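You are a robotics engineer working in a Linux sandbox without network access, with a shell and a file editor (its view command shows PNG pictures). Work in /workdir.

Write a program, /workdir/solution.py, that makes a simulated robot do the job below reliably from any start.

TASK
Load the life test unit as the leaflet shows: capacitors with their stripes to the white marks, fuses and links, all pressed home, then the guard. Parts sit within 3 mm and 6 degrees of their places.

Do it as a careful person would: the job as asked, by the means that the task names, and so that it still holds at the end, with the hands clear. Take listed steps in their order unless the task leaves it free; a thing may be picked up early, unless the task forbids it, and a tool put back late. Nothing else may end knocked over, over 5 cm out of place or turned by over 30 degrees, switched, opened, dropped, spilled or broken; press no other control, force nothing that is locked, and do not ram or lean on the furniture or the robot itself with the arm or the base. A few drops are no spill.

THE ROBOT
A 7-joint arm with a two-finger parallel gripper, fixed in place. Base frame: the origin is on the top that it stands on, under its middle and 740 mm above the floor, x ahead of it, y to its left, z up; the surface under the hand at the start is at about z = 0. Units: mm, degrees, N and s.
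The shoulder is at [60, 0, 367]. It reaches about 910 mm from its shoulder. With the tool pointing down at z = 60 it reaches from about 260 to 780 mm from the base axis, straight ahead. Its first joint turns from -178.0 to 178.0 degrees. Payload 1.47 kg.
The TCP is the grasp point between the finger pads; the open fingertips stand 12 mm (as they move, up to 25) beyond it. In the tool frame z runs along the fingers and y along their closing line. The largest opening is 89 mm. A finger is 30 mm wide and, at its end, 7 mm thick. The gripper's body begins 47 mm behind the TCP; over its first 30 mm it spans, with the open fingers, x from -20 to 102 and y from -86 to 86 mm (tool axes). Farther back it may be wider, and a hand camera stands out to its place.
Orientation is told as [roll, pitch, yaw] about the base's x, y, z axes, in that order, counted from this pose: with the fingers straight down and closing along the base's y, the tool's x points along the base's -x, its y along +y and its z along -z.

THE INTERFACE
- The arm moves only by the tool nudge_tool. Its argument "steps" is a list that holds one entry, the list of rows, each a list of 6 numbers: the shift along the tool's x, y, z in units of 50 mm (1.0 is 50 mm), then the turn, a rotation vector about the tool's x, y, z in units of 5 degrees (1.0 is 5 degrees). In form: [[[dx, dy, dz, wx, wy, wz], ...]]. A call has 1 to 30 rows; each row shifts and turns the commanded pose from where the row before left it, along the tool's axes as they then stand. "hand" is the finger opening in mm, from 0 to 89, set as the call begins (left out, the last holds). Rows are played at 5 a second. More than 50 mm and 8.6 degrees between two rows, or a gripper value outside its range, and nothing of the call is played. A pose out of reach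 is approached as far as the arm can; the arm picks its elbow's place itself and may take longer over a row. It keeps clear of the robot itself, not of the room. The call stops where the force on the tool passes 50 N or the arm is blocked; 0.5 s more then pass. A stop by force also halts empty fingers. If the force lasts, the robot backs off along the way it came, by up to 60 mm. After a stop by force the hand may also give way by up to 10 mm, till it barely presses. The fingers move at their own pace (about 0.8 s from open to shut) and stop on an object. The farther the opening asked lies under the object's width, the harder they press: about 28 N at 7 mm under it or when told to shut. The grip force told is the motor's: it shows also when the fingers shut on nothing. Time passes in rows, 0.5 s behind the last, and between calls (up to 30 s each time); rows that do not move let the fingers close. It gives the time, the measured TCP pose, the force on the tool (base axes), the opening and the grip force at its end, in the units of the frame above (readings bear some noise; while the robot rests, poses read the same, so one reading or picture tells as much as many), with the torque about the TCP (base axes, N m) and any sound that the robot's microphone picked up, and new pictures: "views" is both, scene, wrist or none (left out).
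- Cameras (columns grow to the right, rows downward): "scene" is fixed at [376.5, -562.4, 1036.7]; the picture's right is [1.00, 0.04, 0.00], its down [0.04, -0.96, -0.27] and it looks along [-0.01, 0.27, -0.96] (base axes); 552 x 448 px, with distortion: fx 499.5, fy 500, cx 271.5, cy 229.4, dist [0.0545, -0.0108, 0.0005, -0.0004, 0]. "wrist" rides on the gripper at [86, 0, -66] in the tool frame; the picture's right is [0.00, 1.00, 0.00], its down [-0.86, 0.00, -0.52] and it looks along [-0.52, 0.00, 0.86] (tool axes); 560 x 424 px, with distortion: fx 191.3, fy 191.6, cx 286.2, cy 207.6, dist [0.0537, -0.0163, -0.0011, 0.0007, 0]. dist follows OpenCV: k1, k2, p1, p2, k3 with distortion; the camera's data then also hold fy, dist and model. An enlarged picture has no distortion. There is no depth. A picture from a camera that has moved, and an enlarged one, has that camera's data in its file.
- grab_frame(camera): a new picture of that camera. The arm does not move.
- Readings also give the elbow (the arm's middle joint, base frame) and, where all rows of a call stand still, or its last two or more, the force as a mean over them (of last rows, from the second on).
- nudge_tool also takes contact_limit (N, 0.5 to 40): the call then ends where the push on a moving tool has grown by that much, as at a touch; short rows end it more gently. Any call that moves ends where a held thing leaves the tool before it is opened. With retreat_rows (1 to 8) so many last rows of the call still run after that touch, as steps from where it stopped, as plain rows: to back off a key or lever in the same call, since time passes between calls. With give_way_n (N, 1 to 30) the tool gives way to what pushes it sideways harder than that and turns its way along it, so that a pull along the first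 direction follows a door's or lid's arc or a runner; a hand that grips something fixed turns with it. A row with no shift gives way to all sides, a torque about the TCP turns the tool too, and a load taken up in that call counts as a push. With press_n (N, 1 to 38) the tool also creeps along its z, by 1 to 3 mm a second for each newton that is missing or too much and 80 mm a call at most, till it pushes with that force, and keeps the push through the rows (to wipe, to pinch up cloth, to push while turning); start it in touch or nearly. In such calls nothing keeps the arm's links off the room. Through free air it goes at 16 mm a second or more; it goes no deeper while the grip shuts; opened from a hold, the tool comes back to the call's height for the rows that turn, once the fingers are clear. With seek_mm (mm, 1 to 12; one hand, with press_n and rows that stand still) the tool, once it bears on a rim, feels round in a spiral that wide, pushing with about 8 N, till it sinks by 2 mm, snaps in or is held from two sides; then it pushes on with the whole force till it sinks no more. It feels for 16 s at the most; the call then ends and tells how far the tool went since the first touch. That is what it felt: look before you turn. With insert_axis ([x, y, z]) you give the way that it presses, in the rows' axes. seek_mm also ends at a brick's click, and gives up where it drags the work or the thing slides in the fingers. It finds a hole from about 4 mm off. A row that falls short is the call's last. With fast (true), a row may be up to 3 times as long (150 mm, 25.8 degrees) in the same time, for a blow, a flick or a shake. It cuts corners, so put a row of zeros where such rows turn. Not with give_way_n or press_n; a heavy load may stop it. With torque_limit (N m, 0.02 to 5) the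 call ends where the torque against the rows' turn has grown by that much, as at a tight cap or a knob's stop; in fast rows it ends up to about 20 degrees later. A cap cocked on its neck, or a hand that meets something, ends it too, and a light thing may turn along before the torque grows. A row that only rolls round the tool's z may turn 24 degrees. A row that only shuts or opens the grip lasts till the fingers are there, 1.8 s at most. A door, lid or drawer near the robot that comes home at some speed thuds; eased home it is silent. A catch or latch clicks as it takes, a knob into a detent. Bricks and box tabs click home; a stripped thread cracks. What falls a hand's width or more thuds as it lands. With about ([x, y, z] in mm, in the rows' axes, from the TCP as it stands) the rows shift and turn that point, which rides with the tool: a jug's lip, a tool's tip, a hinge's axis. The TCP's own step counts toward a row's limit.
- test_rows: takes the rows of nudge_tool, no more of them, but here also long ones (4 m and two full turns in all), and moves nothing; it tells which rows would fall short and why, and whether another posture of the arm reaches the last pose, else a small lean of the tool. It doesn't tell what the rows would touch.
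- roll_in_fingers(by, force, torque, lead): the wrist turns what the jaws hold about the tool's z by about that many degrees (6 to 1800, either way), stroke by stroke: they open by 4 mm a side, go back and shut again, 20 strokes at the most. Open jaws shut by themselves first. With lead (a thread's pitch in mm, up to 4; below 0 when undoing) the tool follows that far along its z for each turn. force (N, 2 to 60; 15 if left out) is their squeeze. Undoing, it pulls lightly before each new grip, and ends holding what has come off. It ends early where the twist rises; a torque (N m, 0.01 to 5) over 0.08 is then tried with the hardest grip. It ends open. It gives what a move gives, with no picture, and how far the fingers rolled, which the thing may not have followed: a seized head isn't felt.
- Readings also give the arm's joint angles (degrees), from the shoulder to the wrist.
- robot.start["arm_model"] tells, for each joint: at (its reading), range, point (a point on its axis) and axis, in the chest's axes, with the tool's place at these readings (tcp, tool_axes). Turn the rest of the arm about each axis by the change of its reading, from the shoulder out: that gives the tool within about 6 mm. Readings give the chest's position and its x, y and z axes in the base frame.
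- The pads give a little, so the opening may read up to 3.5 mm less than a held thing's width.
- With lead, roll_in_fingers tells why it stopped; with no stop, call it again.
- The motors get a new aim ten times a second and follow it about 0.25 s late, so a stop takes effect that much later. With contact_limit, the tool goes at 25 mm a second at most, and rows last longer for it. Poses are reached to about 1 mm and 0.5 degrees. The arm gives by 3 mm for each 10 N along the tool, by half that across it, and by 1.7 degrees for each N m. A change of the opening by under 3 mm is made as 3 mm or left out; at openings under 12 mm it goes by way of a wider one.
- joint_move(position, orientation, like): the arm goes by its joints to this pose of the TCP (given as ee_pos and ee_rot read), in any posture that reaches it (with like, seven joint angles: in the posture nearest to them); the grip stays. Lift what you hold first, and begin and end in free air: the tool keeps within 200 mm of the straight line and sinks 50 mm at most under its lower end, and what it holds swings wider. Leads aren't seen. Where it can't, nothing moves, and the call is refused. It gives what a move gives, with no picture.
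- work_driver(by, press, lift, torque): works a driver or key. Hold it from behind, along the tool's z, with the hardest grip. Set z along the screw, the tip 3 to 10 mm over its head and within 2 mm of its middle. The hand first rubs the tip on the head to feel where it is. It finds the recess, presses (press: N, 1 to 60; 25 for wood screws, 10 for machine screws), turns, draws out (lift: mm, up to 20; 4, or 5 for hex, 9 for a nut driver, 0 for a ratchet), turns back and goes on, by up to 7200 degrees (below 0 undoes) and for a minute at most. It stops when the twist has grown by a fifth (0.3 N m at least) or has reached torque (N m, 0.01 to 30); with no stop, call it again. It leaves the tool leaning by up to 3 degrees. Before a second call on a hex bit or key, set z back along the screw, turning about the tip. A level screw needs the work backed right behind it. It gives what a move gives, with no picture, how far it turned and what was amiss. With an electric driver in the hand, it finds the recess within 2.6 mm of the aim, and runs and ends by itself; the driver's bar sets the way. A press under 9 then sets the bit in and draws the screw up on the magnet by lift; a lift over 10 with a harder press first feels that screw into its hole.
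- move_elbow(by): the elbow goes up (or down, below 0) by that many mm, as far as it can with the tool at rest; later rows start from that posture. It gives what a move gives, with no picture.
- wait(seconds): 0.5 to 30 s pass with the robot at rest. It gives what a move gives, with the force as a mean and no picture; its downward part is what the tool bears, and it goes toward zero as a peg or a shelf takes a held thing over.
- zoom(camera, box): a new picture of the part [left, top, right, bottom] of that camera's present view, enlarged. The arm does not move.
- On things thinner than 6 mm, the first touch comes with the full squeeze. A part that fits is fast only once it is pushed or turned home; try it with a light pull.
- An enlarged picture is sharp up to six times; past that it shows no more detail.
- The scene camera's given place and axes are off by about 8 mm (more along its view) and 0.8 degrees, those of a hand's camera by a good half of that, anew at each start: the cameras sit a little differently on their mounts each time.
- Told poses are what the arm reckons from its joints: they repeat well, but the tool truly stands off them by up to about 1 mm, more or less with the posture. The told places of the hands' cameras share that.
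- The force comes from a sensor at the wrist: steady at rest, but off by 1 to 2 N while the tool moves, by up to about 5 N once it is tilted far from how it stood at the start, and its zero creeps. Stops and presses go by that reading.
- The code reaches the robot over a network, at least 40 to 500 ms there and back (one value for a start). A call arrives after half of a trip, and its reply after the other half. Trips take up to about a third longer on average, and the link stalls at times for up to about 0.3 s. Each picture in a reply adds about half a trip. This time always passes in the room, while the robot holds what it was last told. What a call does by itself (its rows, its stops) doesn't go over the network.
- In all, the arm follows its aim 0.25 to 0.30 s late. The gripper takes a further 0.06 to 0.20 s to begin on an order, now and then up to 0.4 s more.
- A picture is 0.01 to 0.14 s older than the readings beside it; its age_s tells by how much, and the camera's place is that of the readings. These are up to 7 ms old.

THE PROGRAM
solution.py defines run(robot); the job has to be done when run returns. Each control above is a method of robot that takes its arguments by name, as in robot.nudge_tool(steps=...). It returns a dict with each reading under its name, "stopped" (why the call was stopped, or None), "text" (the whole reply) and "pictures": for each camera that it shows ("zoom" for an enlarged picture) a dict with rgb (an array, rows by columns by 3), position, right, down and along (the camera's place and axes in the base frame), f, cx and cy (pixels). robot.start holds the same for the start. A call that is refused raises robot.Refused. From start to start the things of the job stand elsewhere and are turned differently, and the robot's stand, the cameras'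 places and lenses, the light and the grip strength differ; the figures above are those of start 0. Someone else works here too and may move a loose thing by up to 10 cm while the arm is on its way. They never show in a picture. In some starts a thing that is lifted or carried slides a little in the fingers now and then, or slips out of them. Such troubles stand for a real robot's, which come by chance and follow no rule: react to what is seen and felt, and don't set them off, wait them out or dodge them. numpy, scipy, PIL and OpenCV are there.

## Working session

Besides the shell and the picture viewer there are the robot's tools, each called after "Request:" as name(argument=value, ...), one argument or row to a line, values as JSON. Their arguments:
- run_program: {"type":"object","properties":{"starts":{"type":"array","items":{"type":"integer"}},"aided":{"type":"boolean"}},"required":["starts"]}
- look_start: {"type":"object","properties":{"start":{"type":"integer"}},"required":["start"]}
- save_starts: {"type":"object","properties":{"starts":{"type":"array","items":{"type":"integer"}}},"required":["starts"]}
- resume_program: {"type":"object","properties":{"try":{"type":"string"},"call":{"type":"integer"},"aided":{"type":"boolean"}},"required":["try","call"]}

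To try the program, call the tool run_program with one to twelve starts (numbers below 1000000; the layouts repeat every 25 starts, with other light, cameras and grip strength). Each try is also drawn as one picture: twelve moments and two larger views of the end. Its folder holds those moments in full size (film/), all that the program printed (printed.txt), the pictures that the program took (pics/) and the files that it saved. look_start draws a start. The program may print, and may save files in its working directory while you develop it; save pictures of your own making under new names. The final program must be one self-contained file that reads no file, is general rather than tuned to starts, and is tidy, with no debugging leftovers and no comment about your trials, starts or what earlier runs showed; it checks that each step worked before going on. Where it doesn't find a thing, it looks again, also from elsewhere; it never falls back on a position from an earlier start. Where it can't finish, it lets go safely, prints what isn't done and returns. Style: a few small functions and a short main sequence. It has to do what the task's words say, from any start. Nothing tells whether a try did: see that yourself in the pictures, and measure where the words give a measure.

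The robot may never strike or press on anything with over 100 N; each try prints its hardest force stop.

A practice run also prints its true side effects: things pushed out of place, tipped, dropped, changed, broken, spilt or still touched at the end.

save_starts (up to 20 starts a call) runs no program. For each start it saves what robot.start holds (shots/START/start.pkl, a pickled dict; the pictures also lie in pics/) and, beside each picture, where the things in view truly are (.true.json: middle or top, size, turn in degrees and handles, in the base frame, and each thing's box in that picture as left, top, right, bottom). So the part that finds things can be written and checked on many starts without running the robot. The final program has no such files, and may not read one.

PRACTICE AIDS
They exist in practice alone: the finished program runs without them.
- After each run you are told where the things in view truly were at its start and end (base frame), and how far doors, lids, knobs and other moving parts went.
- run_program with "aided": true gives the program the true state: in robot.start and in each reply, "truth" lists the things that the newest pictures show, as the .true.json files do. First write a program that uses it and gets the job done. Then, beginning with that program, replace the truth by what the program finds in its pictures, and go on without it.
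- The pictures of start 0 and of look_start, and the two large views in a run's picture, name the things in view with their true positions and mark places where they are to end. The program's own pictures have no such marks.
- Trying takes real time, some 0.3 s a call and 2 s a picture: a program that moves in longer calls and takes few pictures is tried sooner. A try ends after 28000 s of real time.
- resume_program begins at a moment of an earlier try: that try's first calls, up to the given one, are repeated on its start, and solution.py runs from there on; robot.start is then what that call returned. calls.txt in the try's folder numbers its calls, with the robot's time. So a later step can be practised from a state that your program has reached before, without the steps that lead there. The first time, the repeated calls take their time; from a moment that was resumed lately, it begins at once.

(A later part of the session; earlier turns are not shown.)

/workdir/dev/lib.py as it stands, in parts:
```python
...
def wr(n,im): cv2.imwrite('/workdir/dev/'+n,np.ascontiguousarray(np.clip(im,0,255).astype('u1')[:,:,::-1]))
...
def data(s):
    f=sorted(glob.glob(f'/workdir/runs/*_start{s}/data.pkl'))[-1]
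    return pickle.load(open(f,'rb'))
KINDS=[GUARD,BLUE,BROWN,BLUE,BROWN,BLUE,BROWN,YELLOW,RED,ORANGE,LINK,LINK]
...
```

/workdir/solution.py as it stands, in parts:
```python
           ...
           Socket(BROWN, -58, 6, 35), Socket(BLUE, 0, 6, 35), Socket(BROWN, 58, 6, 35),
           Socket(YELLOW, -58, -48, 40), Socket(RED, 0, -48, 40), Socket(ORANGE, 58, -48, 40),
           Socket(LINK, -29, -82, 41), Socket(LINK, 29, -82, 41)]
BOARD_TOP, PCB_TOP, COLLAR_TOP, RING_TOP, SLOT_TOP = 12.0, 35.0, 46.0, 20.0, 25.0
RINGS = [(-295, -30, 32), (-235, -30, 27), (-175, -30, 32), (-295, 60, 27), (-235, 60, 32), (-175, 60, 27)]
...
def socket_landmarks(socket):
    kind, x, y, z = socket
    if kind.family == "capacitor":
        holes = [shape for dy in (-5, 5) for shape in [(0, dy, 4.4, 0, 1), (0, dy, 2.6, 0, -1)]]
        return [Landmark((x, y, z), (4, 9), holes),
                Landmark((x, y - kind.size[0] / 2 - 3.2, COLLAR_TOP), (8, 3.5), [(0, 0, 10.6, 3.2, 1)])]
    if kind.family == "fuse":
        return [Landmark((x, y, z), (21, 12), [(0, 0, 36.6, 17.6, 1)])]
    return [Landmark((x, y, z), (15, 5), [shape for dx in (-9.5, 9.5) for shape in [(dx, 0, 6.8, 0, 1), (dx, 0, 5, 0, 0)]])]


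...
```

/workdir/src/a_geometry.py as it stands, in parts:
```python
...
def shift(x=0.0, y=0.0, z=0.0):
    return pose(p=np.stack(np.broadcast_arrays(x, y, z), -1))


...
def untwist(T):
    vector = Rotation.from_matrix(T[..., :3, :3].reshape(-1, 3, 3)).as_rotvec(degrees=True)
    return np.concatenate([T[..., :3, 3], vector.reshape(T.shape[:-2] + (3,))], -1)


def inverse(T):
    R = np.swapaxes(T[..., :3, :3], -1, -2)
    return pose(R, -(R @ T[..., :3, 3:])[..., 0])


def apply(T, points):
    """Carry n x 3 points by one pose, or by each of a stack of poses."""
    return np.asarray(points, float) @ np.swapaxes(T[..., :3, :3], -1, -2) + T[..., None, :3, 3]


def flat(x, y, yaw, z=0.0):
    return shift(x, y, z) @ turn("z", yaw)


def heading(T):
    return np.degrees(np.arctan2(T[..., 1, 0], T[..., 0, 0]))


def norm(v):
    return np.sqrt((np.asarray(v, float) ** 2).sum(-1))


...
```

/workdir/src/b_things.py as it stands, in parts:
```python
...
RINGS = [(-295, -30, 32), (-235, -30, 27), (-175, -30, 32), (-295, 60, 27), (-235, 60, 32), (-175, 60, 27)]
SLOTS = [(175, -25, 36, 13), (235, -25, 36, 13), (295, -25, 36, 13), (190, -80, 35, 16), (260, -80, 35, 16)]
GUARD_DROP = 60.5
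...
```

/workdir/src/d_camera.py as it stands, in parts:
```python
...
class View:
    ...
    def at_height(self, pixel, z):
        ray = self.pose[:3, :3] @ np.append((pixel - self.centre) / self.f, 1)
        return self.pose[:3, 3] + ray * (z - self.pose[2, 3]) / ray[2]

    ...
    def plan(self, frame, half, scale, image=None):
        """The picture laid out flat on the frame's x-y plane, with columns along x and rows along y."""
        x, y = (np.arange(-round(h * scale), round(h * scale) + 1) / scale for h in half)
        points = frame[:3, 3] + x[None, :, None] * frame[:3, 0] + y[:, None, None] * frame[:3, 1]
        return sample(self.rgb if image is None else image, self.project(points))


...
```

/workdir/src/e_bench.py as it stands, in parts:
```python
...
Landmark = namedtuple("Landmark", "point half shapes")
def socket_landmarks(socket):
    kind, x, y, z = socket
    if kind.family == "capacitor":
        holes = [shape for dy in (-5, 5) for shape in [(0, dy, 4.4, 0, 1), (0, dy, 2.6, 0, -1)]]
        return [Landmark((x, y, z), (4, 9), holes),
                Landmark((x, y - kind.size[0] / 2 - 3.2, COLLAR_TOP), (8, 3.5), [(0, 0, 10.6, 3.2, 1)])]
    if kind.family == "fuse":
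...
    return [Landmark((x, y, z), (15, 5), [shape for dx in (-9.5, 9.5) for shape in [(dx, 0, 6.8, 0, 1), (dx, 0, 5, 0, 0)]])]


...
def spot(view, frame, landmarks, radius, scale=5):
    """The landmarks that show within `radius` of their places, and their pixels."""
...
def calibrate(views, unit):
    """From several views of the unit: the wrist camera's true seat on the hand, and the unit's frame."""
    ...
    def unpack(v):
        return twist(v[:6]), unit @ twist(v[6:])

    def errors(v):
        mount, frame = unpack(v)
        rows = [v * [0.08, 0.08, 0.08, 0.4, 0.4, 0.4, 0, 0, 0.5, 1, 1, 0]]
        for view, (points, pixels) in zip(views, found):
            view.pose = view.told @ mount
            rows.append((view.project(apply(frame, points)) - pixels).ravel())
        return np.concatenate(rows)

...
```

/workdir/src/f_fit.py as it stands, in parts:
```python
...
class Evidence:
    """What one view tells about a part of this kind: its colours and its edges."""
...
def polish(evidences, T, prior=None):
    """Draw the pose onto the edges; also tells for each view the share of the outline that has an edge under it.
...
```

```bash
cd /workdir; cat runs/019_start0/log.txt | cut -c1-520 | sed 's/ cpu[0-9]*//; s/None  False//'
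```

```text
t422 c2  23.20 28.90
t423 c4 [001] held orange fuse at [ 400.8 -372.6  101.6] z[0. 0. 1.] sup 0.79 col 0.96 mar 0 [-0.1 -0.7  0.1  0.1 -0.2  0. ]
t426 c6  reach [-0.07  0.55  0.35  0.06  0.1   0.  ]
t428 c8  reach [ 0.32 -0.37 -0.33  0.06  0.1   0.  ]
t430 c10  reach [ 0.32 -0.37 -0.33  0.06  0.1   0.  ]
t431 c11  touch [ 0.21 -0.07 11.79]
t439 c12  SEEK (0, 0) 8 [-0.77 -3.93  6.36 -1.9   0.36 -0.24] [0.8, -1.3, 1.7] stopped in row 3: it sank and bears again, or is held from two sides; the commanded pose is now the measured one sank and bears again, or is held from two sides; the commanded pose is now the measured one
t439 c13  TRUTH {'centre': [399.0, -376.0, 53.0], 'yaw': 135.0, 'tilt': 2, 'foot_top_z': [37.0, 69.0]}
t440 c15 [002] held orange fuse at [ 402.3 -372.8   58.3] z[-0.01 -0.02  1.  ] sup 0.7 col 0.35 mar 0 [-0.  -0.1  0.5  0.6 -0.5  0.1]
t443 c18 [003] held orange fuse at [ 402.2 -372.9   71.8] z[-0.   -0.01  1.  ] sup 0.81 col 0.64 mar 0 [-0.2  0.5 -0.3  0.9 -0.3 -0. ]
t446 c20  reach [-0.02  0.29 -0.01  0.27  0.27  0.24]
t448 c22  reach [ 0.1   0.22 -0.    0.06 -0.05 -0.33]
t450 c24  reach [ 0.19  0.23  0.05 -0.43 -0.04  0.25]
t451 c25  touch [ 0.67  0.48 12.19]
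t464 c26  SEEK (1, 1) 5 [-1.22 -3.77  7.11 -1.85  0.31 -0.25] [0.2, -1.1, 1.3] stopped in row 3: it sank and bears again, or is held from two sides; the commanded pose is now the measured one sank and bears again, or is held from two sides; the commanded pose is now the measured one
t464 c27  TRUTH {'centre': [399.0, -376.0, 53.0], 'yaw': 135.0, 'tilt': 3, 'foot_top_z': [37.0, 69.0]}
t465 c29 [004] held orange fuse at [ 402.7 -372.7   59.1] z[-0.1  -0.11  0.99] sup 0.84 col 0.3 mar 0 [ 0.2 -0.6  0.5 -6.9 -0.6  0.2]
t468 c32 [005] held orange fuse at [ 402.7 -373.2   72.7] z[-0.11 -0.12  0.99] sup 0.79 col 0.58 mar 0 [-0.   0.6 -0.1 -0.7 -0.4  0.2]
t471 c34  reach [ 0.35 -0.06 -0.11 -0.13  0.    0.04]
t472 c35  touch [-3.02 -0.67 11.82]
t483 c36  SEEK (-3, -1) 8 [-4.94  5.41  5.51  0.03 -1.    1.42] [0.4, -1.0, 1.2] stopped in row 3: it sank and bears again, or is held from two sides; the commanded pose is now the measured one sank and bears again, or is held from two sides; the commanded pose is now the measured one
t483 c37  TRUTH {'centre': [392.0, -388.0, 53.0], 'yaw': 136.0, 'tilt': 20, 'foot_top_z': [36.0, 70.0]}
t484 c39 [006] held orange fuse at [ 396.9 -383.8   57.4] z[0.03 0.01 1.  ] sup 0.77 col 0.89 mar 0 [ 0.2  2.1  0.4  1.4 -0.1 -0. ]
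t487 c42 [007] held orange fuse at [ 396.8 -384.4   70.7] z[0.04 0.02 1.  ] sup 0.85 col 0.88 mar 0 [-0.1  0.9 -0.7  0.8 -0.2  0.1]
t490 c44  reach [-0.05 -0.06  0.01 -0.13 -0.21 -0.21]
t492 c46  reach [ 0.02  0.09  0.07  0.32 -0.2   0.18]
t494 c48  reach [ 0.02 -0.05  0.07 -0.25  0.2   0.1 ]
t496 c49  touch [ 0.39 -2.51 10.69]
t508 c50  SEEK (1, -3) 3 [  4.93 -11.07  10.21   0.08   0.28   1.32] [0.5, -0.2, 4.2] None 
t508 c51  TRUTH {'centre': [398.0, -368.0, 57.0], 'yaw': 136.0, 'tilt': 21, 'foot_top_z': [40.0, 74.0]}
t509 c53 [008] held orange fuse at [ 402.7 -364.5   61.6] z[0.25 0.27 0.93] sup 0.91 col 0.86 mar 0 [-0.2  0.9  0.  21.4  0.1 -0.3]
t512 c56 [009] held orange fuse at [ 402.  -365.1   74.3] z[0.25 0.27 0.93] sup 0.94 col 0.86 mar 0 [ 0.3  0.6 -0.5 -0.1  0.   0.2]
t516 c58  reach [-1.55 -1.74 -1.18 -0.03  0.8  -0.18]
t518 c60  reach [-1.62 -1.82 -1.27 -0.05  0.7  -0.07]
t520 c62  reach [-1.42 -0.89 -0.69  0.04  0.87 -0.56]
t521 c63  touch [-0.62  0.29 14.79]
t531 c64  SEEK (0, 0) 12 [-0.5  11.25 12.4   0.37  0.8  -1.41] [2.5, -2.2, 7.9] None 
t531 c65  TRUTH {'centre': [389.0, -385.0, 58.0], 'yaw': 134.0, 'tilt': 1, 'foot_top_z': [42.0, 74.0]}
t532 c67 [010] held orange fuse at [ 390.8 -383.5   64. ] z[-0.01  0.01  1.  ] sup 0.72 col 0.18 mar 0 [ 0.2  0.5  0.2 -0.5 -0.3  0.5]
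t535 c70 [011] held orange fuse at [ 389.  -382.7   74.6] z[-0.  0.  1.] sup 0.96 col 0.24 mar 0 [ 0.3  0.8 -0.3 -0.2 -0.3  0.4]
```

```bash
cd /workdir; python - <<'EOF'
s=open('src/b_things.py').read()
s=s.replace(", 35)",", 36)").replace("-48, 40)","-48, 42)").replace("-82, 41)","-82, 42)").replace("12.0, 35.0, 46.0, 20.0, 25.0","12.0, 36.0, 47.0, 20.0, 25.0")
s=s.replace("(190, -80, 36, 16), (260, -80, 36, 16)","(190, -80, 35, 16), (260, -80, 35, 16)")
open('src/b_things.py','w').write(s)
s=open('src/e_bench.py').read()
s=s.replace("return [Landmark((x, y, z), (21, 12), [(0, 0, 36.6, 17.6, 1)])]","return [Landmark((x, y, z - 1), (21, 12), [(0, 0, 36.6, 17.6, 1)])]")
open('src/e_bench.py','w').write(s)
EOF
grep -n "^SOCKETS" -A6 src/b_things.py; cd dev; cat > t5.py <<'EOF'
from lib import *
import sys
cv2.setNumThreads(1)
R=pickle.load(open('fits.pkl','rb'))
def one(s):
    d=data(s); views=[unpack(v) for v in d['cal']]
    mount,unit,gains=calibrate(views,flat(*d['unit'][:2,3],heading(d['unit'])))
    out=[]
    for r in R:
        if r['s']!=s or r['i']==0 or abs(r['T'][2,2])>0.05 or r['T'][2,3]<14: continue
        k=KINDS[r['i']]; vs=[unpack(v,mount,gains) for v in d['close'][r['i']][1]]
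        T,_=polish([Evidence(v,k,r['T'][:3,3]) for v in vs],r['T'])
        out.append(T[2,3]-12-k.size[1]/2)
    print(s,'unit z %.1f'%unit[2,3],'mount',untwist(mount).round(1),'parts',np.round(out,1),flush=True)
    return np.median(out),unit[2,3]
if __name__=='__main__':
    from multiprocessing import Pool
    o=np.array(Pool(2).map(one,range(25))); print(o.mean(0),o.std(0),np.corrcoef(o.T)[0,1])
EOF
export OMP_NUM_THREADS=1 OPENBLAS_NUM_THREADS=1; python t5.py
```

```text
15:SOCKETS = [Socket(BLUE, -58, 56, 36), Socket(BROWN, 0, 56, 36), Socket(BLUE, 58, 56, 36),
16-           Socket(BROWN, -58, 6, 36), Socket(BLUE, 0, 6, 36), Socket(BROWN, 58, 6, 36),
17-           Socket(YELLOW, -58, -48, 42), Socket(RED, 0, -48, 42), Socket(ORANGE, 58, -48, 42),
18-           Socket(LINK, -29, -82, 42), Socket(LINK, 29, -82, 42)]
19-BOARD_TOP, PCB_TOP, COLLAR_TOP, RING_TOP, SLOT_TOP = 12.0, 36.0, 47.0, 20.0, 25.0
20-RINGS = [(-295, -30, 32), (-235, -30, 27), (-175, -30, 32), (-295, 60, 27), (-235, 60, 32), (-175, 60, 27)]
21-SLOTS = [(175, -25, 36, 13), (235, -25, 36, 13), (295, -25, 36, 13), (190, -80, 35, 16), (260, -80, 35, 16)]
4 unit z -0.5 mount [ 0.6  0.9 -6.5 -0.3 -0.3  0.6] parts [-1.  -1.2 -0.7 -1.4 -1.5 -1.1 -1.2]
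0 unit z -0.8 mount [-1.3 -6.  -7.6 -0.1  0.1  0. ] parts [-1.3 -0.8 -1.6 -1.2 -1.5 -0.9 -0.9 -0.6]
5 unit z -0.2 mount [ 2.3 -2.2 -0.2 -0.4 -0.3 -0.2] parts [-0.3 -0.7 -1.  -0.9 -0.4 -0.9 -1.4 -0.5]
1 unit z -1.1 mount [-0.8 -3.1 -4.7  0.4  0.5 -0.3] parts [-1.6 -1.5 -2.1 -1.5 -1.7 -2.3 -1.4 -1.1 -1.1 -1.5]
6 unit z -2.3 mount [-4.3 -2.7  0.7  0.3  0.1  0.1] parts [-2.  -2.4 -1.7 -2.3 -2.6 -2.4 -2.8 -2.2 -2.6 -2.5]
2 unit z -1.0 mount [-4.1 -1.  -0.2 -0.1  0.1  0.1] parts [-0.9 -1.1 -1.1 -1.  -1.5 -1.1 -1.3 -1.4 -1.1]
7 unit z -1.1 mount [-1.2  2.6  6.5  0.   0.3 -0.2] parts [-1.7 -1.1 -2.1 -1.8 -1.6 -1.2 -1.5 -1.6 -1.3 -0.9]
3 unit z -0.6 mount [-0.1  0.6  0.4  0.3  0.3  0.4] parts [-1.1 -1.7 -1.1 -1.2 -1.3 -0.6 -0.7]
8 unit z -0.6 mount [-0.6 -2.1 -7.4  0.6 -0.1  0.3] parts [-0.6 -0.8 -0.7 -0.7 -1.1 -0.7 -0.8 -1.1]
12 unit z -1.5 mount [-4.5 -1.6 -0.9 -0.  -0.2  0.2] parts [-1.1 -2.  -1.9 -1.3 -1.3 -1.7 -1.9 -1.8 -1.8]
13 unit z 0.2 mount [-2.   2.4  7.7 -0.6  0.5 -0.3] parts [-0.4  0.5 -0.4  0.2 -0.4 -0.6 -0.2  0.2  0. ]
9 unit z -1.0 mount [-1.2 -2.5  8.9  0.  -0.1 -0.1] parts [-0.8 -0.9 -0.8 -0.8 -0.7 -0.9 -0.7 -1.1 -0.7]
10 unit z -0.5 mount [ 1.2  0.8 -3.2  0.4 -0.5  0.5] parts [-0.9 -0.7 -2.1 -1.  -0.3 -0.5 -0.6 -0.2 -0.3]
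14 unit z -0.6 mount [-1.7 -3.9  3.4 -0.4  0.1 -0.1] parts [ 0.  -0.9 -1.2 -2.2 -1.1 -1.4 -1.1 -0.6 -0. ]
11 unit z -0.9 mount [ 2.  -2.   4.8 -0.2 -0.1 -0.1] parts [-1.4 -1.9 -1.5 -1.3 -1.4 -1.4 -1.2 -1.6 -1.3]
15 unit z -0.5 mount [-0.4  4.5  6.4 -0.2  0.4  0.4] parts [-0.9 -0.9 -0.7 -1.1 -0.4 -0.5 -0.4 -0.6 -0.9 -1. ]
16 unit z -2.8 mount [-3.  -2.1 -1.2 -0.1  0.3  0.5] parts [-1.4 -1.4 -0.8 -1.5 -1.7 -2.2 -0.7 -1.4 -0.9 -1.3]
20 unit z -0.3 mount [ 2.1 -0.3  4.1 -0.1 -0.3  0.4] parts [-0.2 -1.2 -0.8 -0.5 -0.8 -0.3 -0.4 -0.9 -1.1 -0.5]
21 unit z -0.8 mount [ 2.7 -1.   0.6  0.6 -0.3 -0. ] parts [-0.8 -1.  -1.4 -1.3 -1.2 -1.5 -1.1 -0.9 -0.8]
17 unit z -1.0 mount [-1.   0.8 -2.1  0.5  0.  -0.3] parts [-1.2 -1.2 -1.6 -1.8 -1.4 -1.1 -1.4 -1.4 -1.7 -1. ]
22 unit z -0.4 mount [ 2.5 -4.1  2.2  0.2  0.5  0.2] parts [ -1.2  -1.9 -12.4  -1.8  -1.5  -1.   -1.   -0.7  -0.5]
18 unit z -0.8 mount [-3.4  5.3  3.9  0.2 -0.4 -0.1] parts [-0.8 -1.2 -1.5 -0.9 -1.  -0.9 -0.6 -1.  -0.8 -0.8]
23 unit z -0.0 mount [ 0.3 -2.  -5.2  0.1  0.5 -0.7] parts [-0.7 -0.8 -0.4 -0.8 -0.4 -0.8 -0.2 -0.1 -0.5 -0.1]
19 unit z -1.9 mount [ 2.3 -1.1 -2.6 -1.   0.3  0.8] parts [-2.7 -2.1 -2.8 -1.7 -1.6 -1.6 -1.7 -2.2 -2.5]
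24 unit z -1.2 mount [ 2.9 -0.4  1.3  0.   0.1 -0.2] parts [-1.7 -1.6 -1.7 -1.8 -1.5 -0.7 -1.2 -1.3 -1.  -1.1]
[-1.15 -0.89] [0.49 0.67] 0.78689257642268
```

```bash
cd /workdir; sed -i 's/0.4, 0.4, 0.4, 0, 0, 0.5, 1, 1, 0\]/0.4, 0.4, 0.4, 0, 0, 8, 1, 1, 0]/' src/e_bench.py; cd dev; export OMP_NUM_THREADS=1 OPENBLAS_NUM_THREADS=1; sed -i "s/print(s,'unit z %.1f'%unit\[2,3\],'mount',untwist(mount).round(1),'parts',np.round(out,1),flush=True)/print(s,'unit',untwist(unit)[2:5].round(1),'parts %.1f %.1f'%(np.median(out),np.std(out)),end=' | ',flush=True)/" t5.py; python t5.py
```

```text
4 unit [-0.2  0.  -0. ] parts -1.1 0.3 | 0 unit [-0.2 -0.1 -0.1] parts -0.5 0.5 | 5 unit [-0.  -0.   0.1] parts -0.7 0.3 | 1 unit [-0.6  0.2  0.1] parts -1.2 0.4 | 6 unit [-1.7 -0.2 -0.1] parts -1.9 0.3 | 2 unit [-0.9  0.1  0.1] parts -1.1 0.2 | 7 unit [-0.7 -0.  -0. ] parts -1.3 0.4 | 3 unit [-0.2  0.1  0.1] parts -0.8 0.4 | 8 unit [-0.4  0.   0.1] parts -0.6 0.2 | 12 unit [-1.   0.1  0.1] parts -1.4 0.3 | 9 unit [-0.9  0.1  0. ] parts -0.8 0.1 | 13 unit [ 0.  0. -0.] parts -0.4 0.3 | 10 unit [-0.3  0.   0. ] parts -0.4 0.6 | 14 unit [-0.4  0.   0.2] parts -1.0 0.7 | 11 unit [-0.3  0.  -0.2] parts -1.0 0.2 | 15 unit [-0.4 -0.  -0. ] parts -0.7 0.2 | 16 unit [-2.2 -0.2  2. ] parts -0.9 0.4 | 20 unit [-0.   0.3  0. ] parts -0.5 0.3 | 17 unit [-0.7 -0.  -0.1] parts -1.2 0.2 | 21 unit [-0.4  0.1 -0. ] parts -0.8 0.2 | 22 unit [-0.  -0.1 -0.1] parts -0.8 3.6 | 18 unit [-0.6  0.1 -0. ] parts -0.8 0.2 | 19 unit [-1.5  0.3  0.2] parts -1.8 0.4 | 23 unit [-0. -0.  0.] parts -0.5 0.3 | 24 unit [-1.1  0.1 -0. ] parts -1.4 0.3 | [-0.94 -0.59] [0.39 0.56] 0.6809979353169789
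```

```bash
cd /workdir; sed -i 's/0.4, 0.4, 0.4, 0, 0, 8, 1, 1, 0\]/0.4, 0.4, 0.4, 0, 0, 1, 1, 1, 0]/' src/e_bench.py; cd dev; cat > t6.py <<'EOF'
from lib import *
import sys
cv2.setNumThreads(1)
def one(s):
    d=data(s); views=[unpack(v) for v in d['cal']]
    mount,unit,gains=calibrate(views,flat(*d['unit'][:2,3],heading(d['unit'])))
    out={}
    for v in views:
        for name,marks in (('slots',[Landmark((x,y,z),(15.5,4.5),[(dx,0,11,4,1) for dx in (-8,8)]) for _,x,y,z in SOCKETS[6:9]]),('outline',[socket_landmarks(so)[0] for so in SOCKETS[6:9]]),('link',[socket_landmarks(so)[0] for so in SOCKETS[9:]]),('holes',[socket_landmarks(so)[0] for so in SOCKETS[:6]]),('marks',[socket_landmarks(so)[1] for so in SOCKETS[:6]])):
            P,U=spot(v,unit,marks,3)
            e=[(apply(inverse(unit),[v.at_height(u,apply(unit,[p])[0,2])])[0]-p)[:2] for p,u in zip(P,U)]
            out.setdefault(name,[0,[]]); out[name][0]+=len(marks); out[name][1]+=e
    return out
if __name__=='__main__':
    from multiprocessing import Pool
    O=Pool(2).map(one,range(25))
    for n in O[0]:
        e=np.array(sum([o[n][1] for o in O],[])); print(n,len(e)/sum(o[n][0] for o in O),np.median(e,0),np.percentile(norm(e),[50,90,99]))
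    d=data(3); v=unpack(d['cal'][0],d['mount'],d['gains']); wr('a.png',v.plan(d['unit']@shift(z=41),(120,105),5))
EOF
export OMP_NUM_THREADS=1 OPENBLAS_NUM_THREADS=1; python t6.py
```

```text
slots 0.21066666666666667 [0.02 0.02] [0.13 0.3  0.49]
outline 0.912 [0.02 0.04] [0.18 0.36 0.61]
link 0.872 [-0.   -0.02] [0.14 0.36 0.53]
holes 0.7493333333333333 [-0.    0.01] [0.12 0.27 0.5 ]
marks 0.976 [-0.  0.] [0.14 0.31 0.55]
```

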